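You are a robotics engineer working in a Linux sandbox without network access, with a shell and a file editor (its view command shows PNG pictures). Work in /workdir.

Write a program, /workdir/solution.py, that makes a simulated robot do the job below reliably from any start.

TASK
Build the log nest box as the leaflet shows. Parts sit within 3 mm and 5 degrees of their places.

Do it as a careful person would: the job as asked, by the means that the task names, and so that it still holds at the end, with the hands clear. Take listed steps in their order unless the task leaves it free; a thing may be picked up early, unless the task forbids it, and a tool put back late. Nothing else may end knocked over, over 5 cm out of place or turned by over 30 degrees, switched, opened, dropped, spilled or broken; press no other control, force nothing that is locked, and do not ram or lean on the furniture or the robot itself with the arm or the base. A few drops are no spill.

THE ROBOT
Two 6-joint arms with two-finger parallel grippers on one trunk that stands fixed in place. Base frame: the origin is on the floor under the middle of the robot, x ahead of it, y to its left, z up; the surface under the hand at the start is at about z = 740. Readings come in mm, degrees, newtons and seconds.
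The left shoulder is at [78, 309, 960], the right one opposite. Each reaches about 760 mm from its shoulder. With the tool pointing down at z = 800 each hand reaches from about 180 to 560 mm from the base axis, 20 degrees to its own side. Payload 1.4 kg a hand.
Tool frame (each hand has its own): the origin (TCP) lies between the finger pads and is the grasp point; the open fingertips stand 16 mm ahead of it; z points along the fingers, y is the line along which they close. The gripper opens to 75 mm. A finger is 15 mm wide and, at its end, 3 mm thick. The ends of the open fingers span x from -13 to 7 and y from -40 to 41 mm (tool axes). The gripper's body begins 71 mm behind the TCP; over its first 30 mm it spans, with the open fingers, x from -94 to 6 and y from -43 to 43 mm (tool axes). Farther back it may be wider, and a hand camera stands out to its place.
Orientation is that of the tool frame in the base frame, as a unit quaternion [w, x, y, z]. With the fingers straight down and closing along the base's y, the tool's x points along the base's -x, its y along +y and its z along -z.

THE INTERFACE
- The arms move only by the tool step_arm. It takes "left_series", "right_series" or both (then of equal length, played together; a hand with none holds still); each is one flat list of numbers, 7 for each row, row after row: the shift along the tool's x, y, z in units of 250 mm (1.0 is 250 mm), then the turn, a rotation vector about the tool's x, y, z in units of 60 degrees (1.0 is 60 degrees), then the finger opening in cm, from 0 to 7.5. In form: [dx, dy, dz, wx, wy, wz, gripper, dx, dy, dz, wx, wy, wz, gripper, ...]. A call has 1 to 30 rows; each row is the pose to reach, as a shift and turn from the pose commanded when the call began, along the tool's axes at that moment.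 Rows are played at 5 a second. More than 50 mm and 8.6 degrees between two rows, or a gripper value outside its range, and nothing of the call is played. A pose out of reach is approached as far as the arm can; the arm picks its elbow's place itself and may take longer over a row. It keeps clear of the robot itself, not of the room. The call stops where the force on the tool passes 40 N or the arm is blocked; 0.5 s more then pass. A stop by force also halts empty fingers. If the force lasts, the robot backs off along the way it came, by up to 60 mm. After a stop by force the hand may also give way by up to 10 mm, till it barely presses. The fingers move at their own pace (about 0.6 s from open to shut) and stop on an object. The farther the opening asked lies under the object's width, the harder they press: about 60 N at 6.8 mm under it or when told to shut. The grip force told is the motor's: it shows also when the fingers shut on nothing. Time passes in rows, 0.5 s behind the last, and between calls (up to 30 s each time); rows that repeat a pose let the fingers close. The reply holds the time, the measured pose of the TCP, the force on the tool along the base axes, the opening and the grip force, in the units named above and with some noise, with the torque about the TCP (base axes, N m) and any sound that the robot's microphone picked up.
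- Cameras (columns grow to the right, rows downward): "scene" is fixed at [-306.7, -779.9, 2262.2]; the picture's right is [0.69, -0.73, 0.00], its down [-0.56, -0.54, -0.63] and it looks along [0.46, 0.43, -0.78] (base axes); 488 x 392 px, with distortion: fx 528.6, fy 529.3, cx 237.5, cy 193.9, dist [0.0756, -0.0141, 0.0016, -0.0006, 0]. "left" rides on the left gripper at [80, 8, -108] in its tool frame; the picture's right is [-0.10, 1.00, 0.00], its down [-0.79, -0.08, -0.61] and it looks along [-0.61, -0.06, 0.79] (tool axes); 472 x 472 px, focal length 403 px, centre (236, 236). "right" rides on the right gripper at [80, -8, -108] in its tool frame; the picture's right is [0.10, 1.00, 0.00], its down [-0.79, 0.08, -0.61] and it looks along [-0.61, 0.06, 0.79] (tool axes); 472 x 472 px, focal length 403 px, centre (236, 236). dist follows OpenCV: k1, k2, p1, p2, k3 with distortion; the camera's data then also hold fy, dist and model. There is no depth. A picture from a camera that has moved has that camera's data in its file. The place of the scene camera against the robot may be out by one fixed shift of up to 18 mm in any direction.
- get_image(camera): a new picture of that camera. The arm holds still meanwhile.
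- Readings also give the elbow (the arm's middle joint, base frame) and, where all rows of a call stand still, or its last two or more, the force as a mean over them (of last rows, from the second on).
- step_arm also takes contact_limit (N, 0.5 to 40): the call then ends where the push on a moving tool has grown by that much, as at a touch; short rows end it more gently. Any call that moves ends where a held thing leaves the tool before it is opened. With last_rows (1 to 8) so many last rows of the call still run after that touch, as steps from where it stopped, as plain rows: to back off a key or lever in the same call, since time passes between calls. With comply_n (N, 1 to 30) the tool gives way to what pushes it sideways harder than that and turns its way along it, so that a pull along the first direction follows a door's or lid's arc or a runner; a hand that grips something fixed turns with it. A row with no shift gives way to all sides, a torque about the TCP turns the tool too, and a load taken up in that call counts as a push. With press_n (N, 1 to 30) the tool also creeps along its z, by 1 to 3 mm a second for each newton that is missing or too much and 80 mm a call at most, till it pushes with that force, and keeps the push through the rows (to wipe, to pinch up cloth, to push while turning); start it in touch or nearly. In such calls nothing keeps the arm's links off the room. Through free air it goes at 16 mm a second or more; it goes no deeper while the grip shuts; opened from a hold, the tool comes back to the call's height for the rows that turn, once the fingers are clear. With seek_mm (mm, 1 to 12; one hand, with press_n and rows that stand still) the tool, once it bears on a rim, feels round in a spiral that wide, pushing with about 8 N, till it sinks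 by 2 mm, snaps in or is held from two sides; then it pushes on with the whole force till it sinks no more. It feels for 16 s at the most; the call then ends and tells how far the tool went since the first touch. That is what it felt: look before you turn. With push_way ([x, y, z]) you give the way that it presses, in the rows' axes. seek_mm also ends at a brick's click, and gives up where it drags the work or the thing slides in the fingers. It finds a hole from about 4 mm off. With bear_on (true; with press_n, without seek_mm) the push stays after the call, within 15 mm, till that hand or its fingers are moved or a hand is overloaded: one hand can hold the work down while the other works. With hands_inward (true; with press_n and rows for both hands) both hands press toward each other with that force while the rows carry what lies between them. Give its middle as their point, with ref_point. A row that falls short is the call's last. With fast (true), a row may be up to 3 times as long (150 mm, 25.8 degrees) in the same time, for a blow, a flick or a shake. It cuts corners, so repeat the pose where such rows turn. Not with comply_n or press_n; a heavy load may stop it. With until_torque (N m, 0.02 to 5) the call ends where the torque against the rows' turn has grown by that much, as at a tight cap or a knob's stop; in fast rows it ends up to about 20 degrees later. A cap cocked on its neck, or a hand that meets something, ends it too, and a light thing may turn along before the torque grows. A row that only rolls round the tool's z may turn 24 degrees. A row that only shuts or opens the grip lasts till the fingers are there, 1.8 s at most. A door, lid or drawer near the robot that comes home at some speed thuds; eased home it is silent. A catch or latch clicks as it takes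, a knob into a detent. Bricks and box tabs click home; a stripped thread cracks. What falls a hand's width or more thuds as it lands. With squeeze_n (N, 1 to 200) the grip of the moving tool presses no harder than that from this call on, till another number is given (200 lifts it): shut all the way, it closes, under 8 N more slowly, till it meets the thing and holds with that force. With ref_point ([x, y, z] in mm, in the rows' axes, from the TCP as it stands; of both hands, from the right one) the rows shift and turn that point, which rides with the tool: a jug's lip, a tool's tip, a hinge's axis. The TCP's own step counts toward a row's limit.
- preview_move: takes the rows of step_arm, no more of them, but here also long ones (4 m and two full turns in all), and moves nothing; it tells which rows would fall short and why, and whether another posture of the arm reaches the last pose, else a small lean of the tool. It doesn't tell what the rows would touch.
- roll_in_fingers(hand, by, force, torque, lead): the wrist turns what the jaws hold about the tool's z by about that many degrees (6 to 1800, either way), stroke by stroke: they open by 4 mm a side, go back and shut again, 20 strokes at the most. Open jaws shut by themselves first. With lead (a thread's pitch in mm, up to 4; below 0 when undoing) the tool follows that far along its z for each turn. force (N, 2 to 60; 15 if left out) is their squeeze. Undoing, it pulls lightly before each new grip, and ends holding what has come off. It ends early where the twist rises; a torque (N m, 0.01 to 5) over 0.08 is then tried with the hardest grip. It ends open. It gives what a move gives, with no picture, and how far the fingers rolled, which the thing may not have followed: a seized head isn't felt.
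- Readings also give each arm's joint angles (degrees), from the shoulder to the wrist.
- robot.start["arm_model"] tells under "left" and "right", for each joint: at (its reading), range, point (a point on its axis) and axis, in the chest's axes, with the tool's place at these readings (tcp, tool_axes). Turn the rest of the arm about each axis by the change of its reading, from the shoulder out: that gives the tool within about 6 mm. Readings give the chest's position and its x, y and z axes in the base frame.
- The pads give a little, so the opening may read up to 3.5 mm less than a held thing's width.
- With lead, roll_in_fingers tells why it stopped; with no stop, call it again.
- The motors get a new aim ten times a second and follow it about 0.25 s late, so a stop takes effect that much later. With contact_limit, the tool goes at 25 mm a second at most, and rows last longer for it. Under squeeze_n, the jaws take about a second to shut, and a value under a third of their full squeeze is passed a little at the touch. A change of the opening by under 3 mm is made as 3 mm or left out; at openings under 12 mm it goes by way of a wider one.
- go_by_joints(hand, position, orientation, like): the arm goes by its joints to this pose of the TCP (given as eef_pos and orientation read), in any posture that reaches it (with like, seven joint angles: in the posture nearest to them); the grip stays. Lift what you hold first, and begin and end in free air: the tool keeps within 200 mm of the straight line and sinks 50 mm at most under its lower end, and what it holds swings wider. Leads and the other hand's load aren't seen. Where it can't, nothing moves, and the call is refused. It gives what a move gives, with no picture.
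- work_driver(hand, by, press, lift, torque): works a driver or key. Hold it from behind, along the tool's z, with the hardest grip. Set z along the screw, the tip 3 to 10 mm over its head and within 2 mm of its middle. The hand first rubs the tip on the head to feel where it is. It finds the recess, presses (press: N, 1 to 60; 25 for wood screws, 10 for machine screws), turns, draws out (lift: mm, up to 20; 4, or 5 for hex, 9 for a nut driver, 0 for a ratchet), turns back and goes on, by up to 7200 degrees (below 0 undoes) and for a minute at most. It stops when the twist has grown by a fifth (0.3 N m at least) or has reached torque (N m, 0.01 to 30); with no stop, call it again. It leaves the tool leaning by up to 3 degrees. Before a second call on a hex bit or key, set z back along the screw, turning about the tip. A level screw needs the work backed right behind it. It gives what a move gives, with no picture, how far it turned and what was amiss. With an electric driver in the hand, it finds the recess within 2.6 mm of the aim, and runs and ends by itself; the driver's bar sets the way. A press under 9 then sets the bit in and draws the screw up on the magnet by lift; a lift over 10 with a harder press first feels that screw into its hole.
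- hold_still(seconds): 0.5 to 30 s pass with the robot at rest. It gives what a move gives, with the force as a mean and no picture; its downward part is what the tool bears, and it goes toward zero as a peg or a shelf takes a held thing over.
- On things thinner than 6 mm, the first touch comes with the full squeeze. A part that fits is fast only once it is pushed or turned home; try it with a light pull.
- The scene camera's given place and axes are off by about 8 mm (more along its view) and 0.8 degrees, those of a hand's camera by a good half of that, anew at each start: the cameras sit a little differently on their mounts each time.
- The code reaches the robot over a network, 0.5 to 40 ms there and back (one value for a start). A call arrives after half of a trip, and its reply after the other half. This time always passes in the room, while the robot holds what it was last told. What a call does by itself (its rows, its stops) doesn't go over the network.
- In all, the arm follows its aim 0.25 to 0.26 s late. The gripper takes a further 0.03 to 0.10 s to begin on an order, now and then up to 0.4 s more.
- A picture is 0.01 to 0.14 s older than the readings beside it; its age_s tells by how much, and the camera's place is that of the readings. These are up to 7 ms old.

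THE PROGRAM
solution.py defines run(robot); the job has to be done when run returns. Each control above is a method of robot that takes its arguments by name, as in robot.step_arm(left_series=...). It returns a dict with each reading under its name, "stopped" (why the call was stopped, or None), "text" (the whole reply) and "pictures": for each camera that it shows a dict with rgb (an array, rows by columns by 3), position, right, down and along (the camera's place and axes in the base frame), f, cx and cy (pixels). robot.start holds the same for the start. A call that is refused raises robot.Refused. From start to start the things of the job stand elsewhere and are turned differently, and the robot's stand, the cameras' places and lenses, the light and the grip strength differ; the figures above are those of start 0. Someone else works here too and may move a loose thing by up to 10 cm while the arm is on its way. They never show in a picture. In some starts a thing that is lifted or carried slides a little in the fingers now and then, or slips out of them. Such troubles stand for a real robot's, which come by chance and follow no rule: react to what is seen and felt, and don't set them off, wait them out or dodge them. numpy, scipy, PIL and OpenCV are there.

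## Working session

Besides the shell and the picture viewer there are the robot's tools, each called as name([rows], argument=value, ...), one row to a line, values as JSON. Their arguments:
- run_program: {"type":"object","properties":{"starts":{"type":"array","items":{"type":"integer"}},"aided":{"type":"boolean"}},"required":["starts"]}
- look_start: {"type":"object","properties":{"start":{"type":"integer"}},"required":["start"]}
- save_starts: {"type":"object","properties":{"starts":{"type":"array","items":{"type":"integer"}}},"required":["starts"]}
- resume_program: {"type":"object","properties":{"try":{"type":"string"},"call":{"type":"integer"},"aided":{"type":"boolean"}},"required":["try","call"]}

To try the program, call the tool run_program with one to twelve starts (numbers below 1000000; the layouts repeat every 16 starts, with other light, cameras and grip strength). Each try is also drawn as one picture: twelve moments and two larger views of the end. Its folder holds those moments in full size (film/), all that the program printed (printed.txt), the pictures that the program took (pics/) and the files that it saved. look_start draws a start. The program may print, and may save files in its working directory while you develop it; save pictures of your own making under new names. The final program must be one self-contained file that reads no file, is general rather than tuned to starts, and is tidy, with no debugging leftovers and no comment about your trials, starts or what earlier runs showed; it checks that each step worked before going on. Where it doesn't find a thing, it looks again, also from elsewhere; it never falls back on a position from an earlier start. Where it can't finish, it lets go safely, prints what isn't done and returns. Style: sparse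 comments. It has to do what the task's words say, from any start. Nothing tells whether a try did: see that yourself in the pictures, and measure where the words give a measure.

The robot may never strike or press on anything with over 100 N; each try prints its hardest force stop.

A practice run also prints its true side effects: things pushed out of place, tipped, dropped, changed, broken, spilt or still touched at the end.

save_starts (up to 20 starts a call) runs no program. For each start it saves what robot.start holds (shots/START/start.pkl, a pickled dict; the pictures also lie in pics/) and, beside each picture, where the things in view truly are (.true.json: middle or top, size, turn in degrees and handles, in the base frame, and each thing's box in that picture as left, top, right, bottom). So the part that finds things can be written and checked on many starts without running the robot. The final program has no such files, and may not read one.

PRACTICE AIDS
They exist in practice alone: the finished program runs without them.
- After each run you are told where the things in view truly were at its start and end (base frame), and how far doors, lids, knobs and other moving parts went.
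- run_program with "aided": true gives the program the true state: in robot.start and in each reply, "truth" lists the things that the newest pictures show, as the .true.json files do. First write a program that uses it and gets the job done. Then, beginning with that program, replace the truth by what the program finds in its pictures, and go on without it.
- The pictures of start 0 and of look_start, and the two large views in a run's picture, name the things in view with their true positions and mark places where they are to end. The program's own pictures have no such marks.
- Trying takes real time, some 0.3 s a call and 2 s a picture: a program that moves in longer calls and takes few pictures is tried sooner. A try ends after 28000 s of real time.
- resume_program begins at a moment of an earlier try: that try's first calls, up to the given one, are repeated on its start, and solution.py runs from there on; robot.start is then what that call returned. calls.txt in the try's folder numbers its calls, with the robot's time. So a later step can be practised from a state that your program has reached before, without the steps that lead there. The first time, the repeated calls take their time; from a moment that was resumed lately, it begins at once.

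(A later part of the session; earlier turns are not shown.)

```bash
cd /workdir && sed -n 310,456p src/f_task.py
```

```text
        if not plan or not self.carry(giver, plan.goal):
            return False
        if not self.approach(plan):
            return False
        if not self.pinch(plan):
            self.let_go(taker, plan.opening, BACK_OFF[part.kind], True)
            return False
        opening, part.roll, part.local = min(part.grasps.width + 14, 75), part.roll - 90, part.local @ twin
        self.grasped(plan)
        self.let_go(giver, opening, BACK_OFF[part.kind], True)
        taker.look()
        note('handed', part.local[:3, 3], 'q %.2f' % part.quality, 'w', taker.opening)  #D
        return self.still_holds(taker)

    def slide(self, plan):
        """Pinch a broad part and draw it over the table to the plan's goal."""
        hand, part = plan.hand, plan.part
        if not self.approach(plan):
            return
        if self.pinch(plan, 14 if plan.tilt else 200):
            hold = inv(part.pose) @ shift(z=1.5) @ hand.pose
            path = [hand.solve(m @ hold) for m in between(part.pose, plan.goal, 14)]
            hand.play(hand.leading(list(itertools.takewhile(lambda q: joint_room(q) > -3, path))))
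            at = hand.pose @ inv(hold)
            self.world.put(part, None, on_table(*at[:2, 3], heading(at)), flat_spread(at, 7, 5))
            part.shunned = []
        self.let_go(hand, plan.opening, BACK_OFF[part.kind], True)
        hand.look()
        note('slid', part.kind, part in self.world.parts, part.middle, heading(part.pose), 'goal', plan.goal[:2, 3], heading(plan.goal))  #D

    def slide_plan(self, part, goal):
        plans, grasps, bodies = [], part.grasps, self.planner.obstacles(part)
        for hand in self.hands:
            allowed = self.planner.reaches(hand, goal @ grasps.tool, 5)
            for plan in self.planner.takes(hand, part, allowed=allowed):
                way = [m @ plan.tool for m in between(part.pose, goal, 30)]
                if min(joint_room(hand.solve(m)) for m in way) > 2 and clearance(swept(way, hand_points(plan.opening)), bodies) > 6:
                    plan.goal = goal
                    plans.append(plan)
                    break
        return min(plans, key=lambda p: p.cost, default=None)

    def draw_near(self, part):
        """Slide a broad part that is too far off to be lifted toward the nearer arm."""
        inward = min(((axis_of(side) - part.middle) * [1, 1, 0] for side in SIDE.values()), key=norm)
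        for distance, swerve in itertools.product((190, 140, 90, 45), (0, 20, -20, 45, -45)):
            goal = shift(*apply(turn("z", swerve), inward) * distance / norm(inward)) @ part.pose
            if (norm(inward) - distance > 370 and not self.in_the_way(part, goal, 12, 40) and
                    self.world.inland[self.world.cell_of(apply(goal, part.shape.corners))].min() > 25):
                plan = self.slide_plan(part, goal)
                if plan:
                    return self.slide(plan)

    # ---- the building site

    def seats_for(self, site):
        """The entrance faces the robot."""
        return make_seats(1 if site[:2, 1] @ [-1, 0.1] > 0 else -1)

    def strain(self, site):
        """How awkward the hardest seats are to reach with the floor at a pose."""
        total = 0
        for seat in self.seats_for(site)[-8:]:
            grasps, hand = GRASPS[seat.kind, 0], self.hands[seat.kind in ("short", "roof")]
            tools = site @ seat.local @ grasps.tool[grasps.level]
            for room in (14, 28):
                fine = self.planner.reaches(hand, tools, room) & self.planner.reaches(hand, shift(z=45) @ tools, room - 4)
                total += grasps.cost[grasps.level][fine].min(initial=30 if room < 20 else 2)
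        return total

    def in_the_way(self, part, goal, margin, end_margin):
        way = between(part.pose, goal, 25)
        return [p for p in self.world.loose() if p is not part and (
            clearance(apply(p.pose, p.shape.skin), [(part.shape, m) for m in way]) < margin or
            clearance(apply(p.pose, p.shape.skin), [(part.shape, goal)]) < end_margin)]

    def choose_site(self, floor):
        yaw, sites = heading(floor.pose), [floor.pose]
        sites += [on_table(x, y, yaw - wrap(yaw, 90)) for x in range(340, 480, 15) for y in range(-60, 61, 20)]
        costs = []
        for site in sites:
            inside = self.world.inland[self.world.cell_of(apply(site, floor.shape.corners))].min()
            costs.append(0.5 * self.strain(site) + max(0, 28 - inside) + (site is not sites[0]) * 0.7 + abs(site[0, 3] - 405) / 40 +
                         sum(0.5 + 6 * (p.kind == "roof") for p in self.in_the_way(floor, site, 8, 22)) +
                         sum(p.kind == "roof" for p in self.in_the_way(floor, site, 0, 60)))
        note('site', sites[int(np.argmin(costs))][:2, 3], min(costs), 'now', costs[0], floor.middle)  #D
        return sites[int(np.argmin(costs))]

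    def wish_for(self, part, site, seat=None, alone=False):
        """That a hand can take a part straight to its seat, once the seats before that are filled."""
        if part.roll:
            return None
        seats = self.seats or self.seats_for(site)
        seat = seat or [s for s in seats if s.kind == part.kind][-2:][int(part.kind == "gable" and part.hole[0] > 0.15 * part.hole[1])]
        built = [(SHAPES[s.kind], site @ s.local) for s in seats[:seats.index(seat)]]
        at_seat = [body for body, s in zip(built, seats) if norm(s.local[:2, 3] - seat.local[:2, 3]) > 5]
        loose = [(p.shape, p.pose) for p in self.world.loose() if p is not part and p.kind != "floor" and not alone]
        grasps = {hand: self.planner.seating_grasps(hand, part.kind, site @ seat.local, at_seat, 8) for hand in self.hands}
        return Wish(self.planner, part, grasps, [(SHAPES["floor"], site), *built, *loose])

    def set_up_site(self):
        """Bring the floor to where both arms can build on it, clearing its way first."""
        floor, self.seats = None, []
        for attempt in range(20):
            self.empty_hands()
            self.guarded(self.search, 16 if attempt == 0 else 2)
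            self.guarded(self.search, 40, lambda: self.world.loose("floor"))
            if not self.world.loose("floor"):
                raise GiveUp("the floor was not found")
            if floor not in self.world.parts or attempt == 9:
                floor = self.floor = self.world.loose("floor")[0]
                site = self.choose_site(floor)
            miss = to_twist(inv(site) @ floor.pose)
            if norm(miss[:3]) < 15 and abs(miss[5]) < 6:
                break
            way = [(floor.shape, m) for m in between(floor.pose, site, 30)] + [(SITE_SURROUND, site)]
            blockers = sorted(self.in_the_way(floor, site, 8, 22), key=lambda p: (p.tries, p.middle[0]))
            plan = None if blockers else self.slide_plan(floor, site)
            if blockers:
                blockers[0].tries += 1
                self.guarded(self.relocate, blockers[0], self.wish_for(blockers[0], site), way)
            elif plan:
                self.guarded(self.slide, plan)
            else:
                halfway = between(floor.pose, site, 35)
                plan = next(filter(None, (self.slide_plan(floor, m) for m in halfway[-2::-1])), None)
                if plan is None:
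                    raise GiveUp("the floor is out of reach")
                self.guarded(self.slide, plan)
        self.seats = self.seats_for(floor.pose)

    def guarded(self, action, *arguments):
        """Run one action; after a stop, get back to a safe state."""
        try:
            return action(*arguments)
        except (Stopped, self.robot.Refused) as reason:
            note('STOPPED', reason)  #D
            for hand in self.hands:
                if not self.still_holds(hand):
                    hand.grip = min(hand.opening + 14, 75) if hand.grip == 0 else hand.grip
                if hand.adrift:
                    self.recover(hand)
            return False

    def empty_hands(self):
        for hand in self.hands:
            for _ in range(3):
```

```bash
cd /workdir && cat src/c_world.py
```

```text
# ---------------------------------------------------------------- the world model

WOBBLE = np.array([1.6, 1.6, 1.6, 0.3, 0.3, 0.3])
ARM_SPREAD = np.r_[WOBBLE, [3, 3, 3, 0.5, 0.5, 0.5], [2, 2, 2, 0.4, 0.4, 0.4],
                   np.repeat([1.3, 0.6, 0.6, 0.3, 0.3], 6), [0.05] * 6, [0.4] * 3]
BACKLASH = np.array([0.18, 0.05, 0.02, 0, 0.08, 0.03])
CELL, GRID_ORIGIN, GRID_SIZE = 10.0, np.array([50.0, -900]), (95, 180)


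def error_terms(side, q, lag):
    """Twists of the tool that make up the gap between its read pose and its true one."""
    *joints, tool = chain(side, q)
    rates, base = jacobian(side, q), adjoint(inv(tool) @ pose(None, axis_of(side)))
    waves = [np.ones(6), np.sin(q * RAD), np.cos(q * RAD), np.sin(2 * q * RAD), np.cos(2 * q * RAD), lag]
    load = [(joints[5][:3, 3] + 90 * tool[:3, 2] - j[:3, 3]) @ joints[0][:3, 0] / 300 for j in joints[1:4]]
    return np.hstack([np.eye(6), base, np.eye(6), *(rates * w for w in waves), rates[:, 1:4] * load])


def depth_in(cells):
    return np.minimum(cv2.distanceTransform(np.uint8(cells), cv2.DIST_L2, 5), 99) * CELL


def flat_spread(m, mm, degrees):
    """Covariance, in a part's own axes, of its sliding and turning on the table."""
    axes = np.kron(np.eye(2), m[:3, :3].T)
    return axes @ np.diag(np.array([mm, mm, 0.02, 0.02, 0.02, degrees]) ** 2) @ axes.T


class Part:
    """Its parent is None on the table, else the floor that it is built on or the hand that holds it."""

    def __init__(self, kind, local, roll=0):
        self.kind, self.shape, self.local, self.roll = kind, SHAPES[kind], local, roll
        self.parent, self.seat, self.hole, self.tries, self.likely = None, None, np.zeros(2), 0, False
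        self.seen, self.quality, self.play, self.shunned, self.handy = 0, 0.0, None, [], False

    @property
    def pose(self):
        return self.local if self.parent is None else self.parent.pose @ self.local

    @property
    def middle(self):
        return apply(self.pose, self.shape.centre)

    @property
    def rest(self):
        return resting(self.kind, self.roll)

    @property
    def grasps(self):
        return GRASPS[self.kind, self.roll]

    def laid(self, m):
        """The pose on the table under a pose."""
        return on_table(*apply(m, self.shape.centre)[:2], heading(m)) @ self.rest


class World:
    """A Kalman filter over the errors of both arms and the poses of all parts."""

    def __init__(self):
        self.parts, self.leads, self.upset = [], [], False
        self.errors = {side: np.r_[np.zeros(48), -BACKLASH, 0.15, 0.05, 0.05] for side in SIDE.values()}
        self.covariance = np.diag(np.tile(ARM_SPREAD, 2) ** 2)
        self.cells = GRID_ORIGIN + CELL * (np.indices(GRID_SIZE).transpose(1, 2, 0) + 0.5)
        self.blue, self.foreign, self.searched, self.inland, self.leaflet = np.zeros((5, *GRID_SIZE))

    def arm_slots(self, side):
        return np.arange(len(ARM_SPREAD)) + len(ARM_SPREAD) * (side < 0)

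    def slots(self, part):
        return 2 * len(ARM_SPREAD) + 6 * self.parts.index(part) + np.arange(6)

    def link_of(self, part, hand):
        """How the filter's state moves a part in the eyes of a hand's camera, leaving out that hand's own error."""
        link, holder = np.zeros((6, len(self.covariance))), part.parent
        link[np.arange(6), self.slots(part)] = 1
        if holder is not hand and isinstance(holder, Hand):
            link[:, self.arm_slots(holder.side)] = adjoint(inv(part.local)) @ error_terms(holder.side, holder.joints, holder.lag)
        return link

    def spread_of(self, part, hand=None):
        link = self.link_of(part, hand)
        return link @ self.covariance @ link.T

    def loosen(self, part, covariance):
        self.covariance[np.ix_(*[self.slots(part)] * 2)] += covariance

    def put(self, part, parent, local, covariance, play=None):
        if part not in self.parts:
            self.parts.append(part)
            self.covariance = np.pad(self.covariance, (0, 6))
        part.parent, part.local, part.play = parent, local, play
        self.covariance[self.slots(part)] = self.covariance[:, self.slots(part)] = 0
        self.loosen(part, covariance)

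    def lose(self, part):
        self.searched[norm(self.cells - part.middle[:2]) < 200] = 0
        self.covariance = np.delete(np.delete(self.covariance, self.slots(part), 0), self.slots(part), 1)
        self.parts.remove(part)
        if part.seat:
            part.seat.part = None
        self.upset = True

    def travelled(self, side, degrees):
        """The unexplained share of an arm's error fades as the arm moves on."""
        kept, i = np.exp(-degrees / 40), self.arm_slots(side)[:6]
        self.errors[side][:6] *= kept
        self.covariance[i] *= kept
        self.covariance[:, i] *= kept
        self.covariance[i, i] += (1 - kept ** 2) * WOBBLE ** 2

    def loose(self, kind=None):
        return [p for p in self.parts if p.parent is None and kind in (None, p.kind)]

    def carries(self, part):
        return any(p.parent is part for p in self.parts)

    def missing(self):
        return [kind for kind, n in KIT.items() if sum(p.kind == kind for p in self.parts) < n]

    def observe(self, hand, view):
        """Fit a picture from a hand's camera, update what it shows and add what is new in it."""
        for part in self.loose():
            self.loosen(part, flat_spread(part.local, 0.15, 0.08))
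        self.fit(hand, view)
        self.find_new(hand, view)

    def tool_spread(self, hand):
        terms = error_terms(hand.side, hand.joints, hand.lag)
        return terms @ self.covariance[np.ix_(*[self.arm_slots(hand.side)] * 2)] @ terms.T

    def fit(self, hand, view, new=None, new_pose=None):
        """Update the filter from the edges of all parts in sight, or from those of one new part."""
        tool, mount = hand.pose, hand.camera.mount
        view.eye = tool @ mount
        parts = [p for p in self.parts if self.in_sight(view, p) or p is new]
        floor = next((p.parent for p in parts if isinstance(p.parent, Part)), None)
        parts += [floor] * (floor is not None and floor not in parts)
        local = {p: new_pose if p is new else p.local for p in parts}
        held = np.array([p.parent is hand for p in parts])

        def bodies():
            frames = {None: inv(tool @ mount), hand: inv(mount)}
            if floor:
                frames[floor] = frames[None] @ local[floor]
            return [(p.shape, (frames[p.parent] if p.parent in frames else frames[None] @ p.parent.pose) @ local[p]) for p in parts]

        def visible():
            return view.edges(bodies(), [parts.index(new)] if new else range(len(parts)))

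        for part in () if new else self.parts:
            part.seen = 0
        if not parts:
            return
        edges = visible()
        if not new:
            sure = ~held & [p.play is None and np.trace(self.spread_of(p)[:3, :3]) < 9 or p is floor for p in parts]
            fixed = edges[(sure if sure[edges.body].sum() > 60 else ~held)[edges.body]]
            if len(fixed) > 15:
                tool = tool @ self.locate(hand, view, fixed)
                edges = visible()
            placed = bodies()
            for part in parts:
                if part.parent is None and not self.recheck(view, part, parts, placed, edges, local):
                    if not self.carries(part):
                        self.lose(part)
                        return self.fit(hand, view)
                elif part.play is not None:
                    b = parts.index(part)
                    local[part] = local[part] @ self.follow(hand, view, part, edges[edges.body == b], placed[b][1])
            edges = visible()
        if len(edges) < 10:
            return

        placed, size = bodies(), 6 + 6 * len(parts)
        motion, link = np.zeros((len(edges), 2, size)), np.zeros((size, len(self.covariance)))
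        link[:6, self.arm_slots(hand.side)] = error_terms(hand.side, hand.joints, hand.lag)
        motion[:, :, :6] = -view.motion(edges.points, inv(mount)) * ~held[edges.body, None, None]
        for b, part in enumerate(parts):
            link[6 + 6 * b:12 + 6 * b] = self.link_of(part, hand)
            moves = np.array([p is part or p.parent is part for p in parts])[edges.body]
            motion[moves, :, 6 + 6 * b:12 + 6 * b] = view.motion(edges.points[moves], placed[b][1])
        start = np.r_[to_twist(inv(hand.pose) @ tool), *(to_twist(inv(p.local) @ local[p]) for p in parts)]
        edges.uv = edges.uv - motion @ start
        shared = self.covariance @ link.T
        spread = link @ shared + np.diag(np.r_[0.2 * WOBBLE, np.zeros(size - 6)] ** 2)
        x, information, pull = view.refine(edges, motion, spread, start)
        for b, part in enumerate(parts):
            mine = edges.body == b
            if mine.any():
                part.seen, part.quality = mine.sum(), edges.good[mine].mean()
        quality = edges.good[edges.border].mean() if edges.border.any() else 0
        view.quality = view.quality if new else quality
        strays = [p for p in parts if p.parent is None and p.seen > 35 and p.quality < 0.4 and not self.carries(p)]
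        if strays and not new:
            self.lose(min(strays, key=lambda p: p.quality))
            return self.fit(hand, view)
        if quality > 0.5:
            view.eye = hand.pose @ from_twist(x[:6]) @ mount
            gain = shared @ np.linalg.inv(np.eye(size) + information @ spread)
            self.correct(gain @ pull, gain @ information @ shared.T)

    def locate(self, hand, view, edges):
        """The shift of the tool that fits the edges of things at rest; where none does, it is sought farther off."""
        motion, spread = -view.motion(edges.points, inv(hand.camera.mount)), self.tool_spread(hand) + np.diag((0.7 * WOBBLE) ** 2)
        twist, score = view.lock(edges, motion, spread, view.search(edges, motion, spread), 15)
        if score < 0.35 and (np.bincount(edges.body) > 20).sum() > 2:
            wider = np.diag((8 * WOBBLE) ** 2)
            other, better = view.lock(edges, motion, wider, view.search(edges, motion, wider, 1000), 15)
            note('locate %.2f %.2f' % (score, better), other)  #D
            if better > score + 0.15:
                self.covariance[np.ix_(*[self.arm_slots(hand.side)[:6]] * 2)] += wider
                twist = other
        return from_twist(twist)

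    def correct(self, change, certainty):
        for side in SIDE.values():
            self.errors[side] += change[self.arm_slots(side)]
        for part in self.parts:
            part.local = part.local @ from_twist(change[self.slots(part)])
        self.covariance -= (certainty + certainty.T) / 2

    @staticmethod
    def in_sight(view, part):
        points = apply(inv(view.eye) @ part.pose, part.shape.skin[::4])
        return ((points[:, 2] > 10) & (points[:, 2] < 750) & (np.abs(view.pixels(points) - view.middle) < 265).all(1)).any()

    def recheck(self, view, part, parts, placed, edges, local):
        """Search for a part near where it is believed to be; False if it is not there."""
        b = parts.index(part)
        rides = np.array([p is part or p.parent is part for p in parts])
        mine = edges[rides[edges.body]]
        if len(mine) < 12:
            return True
        motion, spread = view.motion(mine.points, placed[b][1]), self.spread_of(part)

        def agreement(twist):
            values = view.agreement(mine, motion @ twist)
            own = np.isin(mine.owner, np.flatnonzero(rides)) & ~np.isnan(values)
            beside = ~own & mine.border[:, None] & ~np.isnan(values)
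            return min((values[own].sum() + 4) / (own.sum() + 4), 0.2 + (values[beside].sum() + 8) / (beside.sum() + 8))

        twist = np.zeros(6)
        if np.sqrt(np.trace(spread[:3, :3])) > 2.5:
            twist = view.search(mine, motion, spread, 250)
        if agreement(twist) < 0.72:
            wider = flat_spread(part.local, 9, 5)
            other = view.search(mine, motion, spread + wider, 250)
            if agreement(other) > max(0.78, agreement(twist) + 0.1):
                self.loosen(part, wider)
                twist = other
            elif agreement(twist) < 0.55:
                return False
        if twist.any():
            twist = view.lock(mine, motion, self.spread_of(part), twist, 6)[0]
        local[part] = local[part] @ from_twist(twist)
        return True

    def follow(self, hand, view, part, edges, at):
        """The shift of a held or newly built part, which may have slipped within its play."""
        if len(edges) < 20:
            return np.eye(4)
        motion, spread = view.motion(edges.points, at), self.spread_of(part, hand)
        twist, stayed = view.lock(edges, motion, spread, reach=int(np.clip(5 * np.sqrt(np.trace(spread[:3, :3])), 9, 24)))
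        other, slipped = view.lock(edges, motion, spread + part.play, reach=30)
        note('follow', part.kind, '%.2f %.2f' % (stayed, slipped), twist, other) if slipped > stayed + 0.03 else 0  #D
        if slipped > stayed + 0.05:
            self.loosen(part, part.play / 4 + np.outer(other, other))
        return from_twist(other if slipped > stayed + 0.05 else twist)

    def bodies(self, view):
        return [(p.shape, inv(view.eye) @ p.pose) for p in self.parts if self.in_sight(view, p)]

    def find_new(self, hand, view):
        """Explain the pixels of a part's colour that no known part covers."""
        covered = grow(view.outline(self.bodies(view)), 4) | view.hidden
        blue = cv2.erode(((view.colour == BLUE) & ~view.hidden).astype(np.uint8), np.ones((7, 7), np.uint8))
        table = np.zeros_like(blue)
        if blue.any():
            cv2.fillConvexPoly(table, cv2.convexHull(cv2.findNonZero(blue)), 1)
        todo = (view.colour != BLUE) & (view.colour != OTHER) & ~covered & grow(table, 6)
        for _ in range(12):
            count, labels, stats, _ = cv2.connectedComponentsWithStats(opened(todo, 5, 5))
            if count < 2 or stats[1:, 4].max() < 350:
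                break
            blob = labels == 1 + stats[1:, 4].argmax()
            found = self.identify(hand, view, blob, todo, covered) if (grow(blob, 8) & (blue > 0)).sum() > 30 else None
            if not found:
                todo &= ~blob
                continue
            part, seen_at, sure = found
            taken = grow(view.outline([(part.shape, inv(view.eye) @ seen_at)]), 4)
            todo &= ~(taken if (taken & blob).sum() > 150 else blob)
            same = [p for p in self.leads if norm(p.middle - part.middle) < 30]
            again = part.likely and part.kind in self.missing() and any(
                p.likely and (p.kind, p.roll) == (part.kind, part.roll) and self.overlap(part, p) > 0.2 for p in same)
            if (sure or again) and all(self.overlap(part, p) < 0.15 for p in self.parts):
                self.put(part, None, part.local, flat_spread(part.local, 40, 10))
                self.fit(hand, view, part, seen_at)
                covered |= taken
            elif part.likely or not any(p.likely for p in same):
                part.tries = max([p.tries for p in same], default=0)
                self.leads = [p for p in self.leads if p not in same] + [part]
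        self.leads = [p for p in self.leads if not self.disproved(view, p)]
        self.note_table(view, covered)
        for part in self.loose("gable"):
            self.note_hole(view, part)

    def disproved(self, view, lead):
        """Whether the place of an unsure sighting is bare, or taken by a known part."""
        points = apply(inv(view.eye) @ lead.pose, lead.shape.inner)
        bare = view.shows(view.pixels(points)) & (view.lookup(view.colour, view.pixels(points)) == BLUE) & (points[:, 2] > 30)
        return bare.mean() > 0.6 or any(p.shape.distance(apply(inv(p.pose), lead.middle)) < 10 for p in self.parts)

    @staticmethod
    def overlap(a, b):
        return (b.shape.distance(apply(inv(b.pose) @ a.pose, a.shape.inner)) < -1).mean()

    def identify(self, hand, view, blob, todo, covered):
        """The part that best explains a blob, its pose as seen, and whether enough of it shows to be sure."""
        share, eye = np.bincount(view.colour[blob], minlength=6) / blob.sum(), view.eye
        kinds = (["long", "short", "gable"] * int(share[WOOD] > 0.3) + ["floor"] * int(share[BROWN] > 0.25)
                 + ["ridge"] * int(share[RED] > 0.3) + ["roof"] * int(share[GREEN] > 0.1))
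        fresh = AGREEMENT[:, view.colour] * todo
        fresh[:, covered] = 0.45
        around = np.where(covered, 0.5, view.colour == BLUE)
        seeds = view.rays(np.argwhere(blob)[RNG.integers(blob.sum(), size=900), ::-1]) @ eye[:3, :3].T
        bodies, tool_spread, results = self.bodies(view), self.tool_spread(hand), []
        for kind, roll in [(kind, roll) for kind in kinds for roll in ROLLS[kind]]:
            if KIT[kind] == 1 and kind not in self.missing() or roll and not self.upset:
                continue
            shape, rest = SHAPES[kind], resting(kind, roll)
            height = TABLE + apply(rest, shape.centre)[2] * 1.3
            spots = eye[:2, 3] + seeds[:, :2] * (height - eye[2, 3]) / np.minimum(seeds[:, 2:], -0.2)
            if np.median(norm(spots - eye[:2, 3])) > 520:
                continue
            m = self.guess(view, inv(eye), shape, rest, spots, fresh, around)
            carry = adjoint(inv(m) @ hand.pose)
            score, seen_at, likely, whole = self.judge(view, bodies, kind, m, carry @ tool_spread @ carry.T)
            ray = seen_at[:3, 3] - eye[:3, 3]
            x, y, _ = eye[:3, 3] + ray * (m[2, 3] - eye[2, 3]) / ray[2]
            flat = shift(x, y, m[2, 3]) @ turn("z", heading(seen_at)) @ pose(rest[:3, :3])
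            results.append((score, Part(kind, flat, roll), seen_at, whole))
            results[-1][1].likely = likely
        results.sort(key=lambda r: -r[0])
        if not results or results[0][0] <= 0:
            return None
        score, part, seen_at, whole = results[0]
        return part, seen_at, whole and all(r[0] < 0.85 * score or not (r[3] or part.kind == "gable") for r in results[1:])

    @staticmethod
    def guess(view, back, shape, rest, spots, fresh, around):
        points, n = apply(rest, np.vstack([shape.inner, shape.outer])), len(shape.inner)
        tries = np.c_[spots + RNG.normal(size=spots.shape) * shape.size[1] / 5, RNG.uniform(0, 360, len(spots))]
        for spread in (1, 0.6, 0.3, 0):
            c, s = np.cos(tries[:, 2:] * RAD), np.sin(tries[:, 2:] * RAD)
            world = np.stack([tries[:, :1] + c * points[:, 0] - s * points[:, 1],
                              tries[:, 1:2] + s * points[:, 0] + c * points[:, 1], TABLE + points[:, 2] + 0 * c], -1)
            at = np.clip(view.pixels(apply(back, world)) + 0.5, 0, view.last).astype(int)
            score = (fresh[shape.inner_colour, at[:, :n, 1], at[:, :n, 0]].mean(1)
                     + 0.5 * around[at[:, n:, 1], at[:, n:, 0]].mean(1))
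            top = np.repeat(np.argsort(-score)[:8], 35)
            along, aside, yaw = (RNG.normal(size=(len(top), 3)) * [22, 4 + shape.size[1] / 12, 6] * spread).T
            along[::35] = aside[::35] = yaw[::35] = 0
            tries = tries[top] + np.c_[along * c[top, 0] - aside * s[top, 0], along * s[top, 0] + aside * c[top, 0], yaw]
        return on_table(*tries[0]) @ rest

    @staticmethod
    def judge(view, bodies, kind, m, doubt):
        """Fit a guessed part to the picture; gives a score, the pose, and whether it is likely and is sure."""
        shape, back, guessed = SHAPES[kind], inv(view.eye), m
        spread = flat_spread(m, 6, 3) + doubt + np.diag([5, 0, 0, 0, 0, 0.0]) ** 2
        for stage in range(2):
            edges = view.edges(bodies + [(shape, back @ m)], [len(bodies)], 4)
            if edges.border.sum() < 15:
                return 0, m, False, False
            motion = view.motion(edges.points, back @ m)
            twist = view.search(edges, motion, spread, 150) if stage == 0 else to_twist(inv(guessed) @ m)
            edges.uv = edges.uv - stage * motion @ twist
            twist = view.refine(edges, motion, spread, twist)[0]
            m = guessed @ from_twist(twist)
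        agreement, good, border = view.agreement(edges, motion @ twist), edges.good, edges.border
        own = np.nanmean(np.r_[agreement[edges.owner == len(bodies)], 0])
        beside = np.nanmean(np.r_[agreement[edges.owner != len(bodies)], 0])
        score = (good[border].sum() - 2 * (~good[border]).sum()) + 0.5 * (good[~border].sum() - (~good[~border]).sum())
        if kind in ("floor", "roof", "gable"):
            eye = inv(back @ m)[:3, 3]
            side_on = abs(eye[1]) > 0.2 * norm(eye) and view.contains(view.pixels(apply(back @ m, shape.skin))).mean() > 0.9
            ends = (good[border].sum() > 50 and min((good & (edges.lengthwise == w)).sum() for w in (True, False)) > 8
                    and (side_on or kind != "gable"))
        else:
            tips = [border & ~edges.lengthwise & (s * edges.local[:, 0] > shape.size[0] / 2 - 2) for s in (-1, 1)]
            ends = all((good & (agreement > 0.45).all(1))[tip].sum() >= max(2, 0.5 * tip.sum()) for tip in tips)
        likely = ends and own > 0.8 and beside > 0.55 and good[border].mean() > 0.72 and good[border].sum() > 30
        whole = likely and beside > 0.72 and good[border].mean() > 0.78 and good[border].sum() > 35
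        'DBG' in globals() and DBG.append((kind, own, beside, good[border].sum(), good[border].mean(), good[~border].mean() if (~border).any() else 0, score, ends))  #D
        return (max(score, 1) if own > 0.7 and beside > 0.55 else 0), m, likely, whole

    def note_table(self, view, covered):
        """Map the table: how far each cell lies from its edge, and how deep in the leaflet that stands at its back."""
        points = apply(inv(view.eye), np.dstack([self.cells, np.full(GRID_SIZE, TABLE)]))
        uv = view.pixels(points)
        shown = view.shows(uv) & (points[..., 2] > 30) & (points[..., 2] < 600)
        covered, blue = view.lookup(covered, uv), view.lookup(view.colour, uv) == BLUE
        self.searched += shown * np.where(covered, 0.35, 1) * np.where(points[..., 2] < 450, 1, 0.5)
        self.blue += (shown & ~covered) * np.where(blue, 1, -0.5)
        self.foreign = np.where(shown & ~covered, np.where(blue, 0, self.foreign + 1), self.foreign)
        count, labels, stats, _ = cv2.connectedComponentsWithStats(opened(self.blue > 0, 3, 3))
        top = np.zeros(GRID_SIZE, np.uint8)
        if count > 1:
            cv2.fillConvexPoly(top, cv2.convexHull(cv2.findNonZero(np.uint8(labels == 1 + stats[1:, 4].argmax()))), 1)
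        back = (self.cells[..., 0] > 580) & (np.abs(self.cells[..., 1]) < 650) & ~self.footprints((p.shape, p.pose) for p in self.parts)
        broad = opened(((self.foreign > 0) | (self.blue == 0)) & back, 7, 29)
        self.inland, self.leaflet = depth_in(top), depth_in(broad) - depth_in(1 - broad)

    def clear_of_leaflet(self, points, margin):
        return (self.leaflet[self.cell_of(points)] < 0.25 * (points[..., 2] - TABLE) - margin).all(-1)

    def footprints(self, bodies):
        taken = np.zeros(GRID_SIZE, np.uint8)
        for shape, m in bodies:
            corners = (apply(m, shape.corners)[:, 1::-1] - GRID_ORIGIN[::-1]) / CELL - 0.5
            cv2.fillConvexPoly(taken, cv2.convexHull((corners * 16).astype(np.int32)), 1, shift=4)
        return taken > 0

    def cell_of(self, points):
        index = np.clip((points[..., :2] - GRID_ORIGIN) / CELL, 0, np.array(GRID_SIZE) - 1).astype(int)
        return index[..., 0], index[..., 1]

    def note_hole(self, view, gable):
        """Gather evidence of the entrance hole: edges round its rim on the face that shows."""
        m = inv(view.eye) @ gable.pose
        eye = inv(m)[:3, 3] - [0, 0, 29]
        angle = np.arange(24) * 15 * RAD
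        rim = [apply(m, np.c_[r * np.cos(angle), np.full(24, 9 * np.sign(eye[1])), 29 + r * np.sin(angle)]) for r in (14, 15)]
        uv = view.pixels(rim[0])
        shown = view.shows(uv) & (np.abs(view.cast(uv, self.bodies(view))[0] - rim[0][:, 2]) < 3)
        facing = abs(eye[1]) / norm(eye)
        if shown.sum() >= 16 and facing > 0.25:
            normal = view.pixels(rim[1]) - uv
            level = np.log(view.profiles(uv, normal / norm(normal)[:, None], 3).clip(0) + 20)[shown]
            weight = facing * 300 / norm(eye)
            gable.hole += weight * np.array([np.median(norm(level[:, 4:] - level[:, :-4]).max(1)), 1])
```

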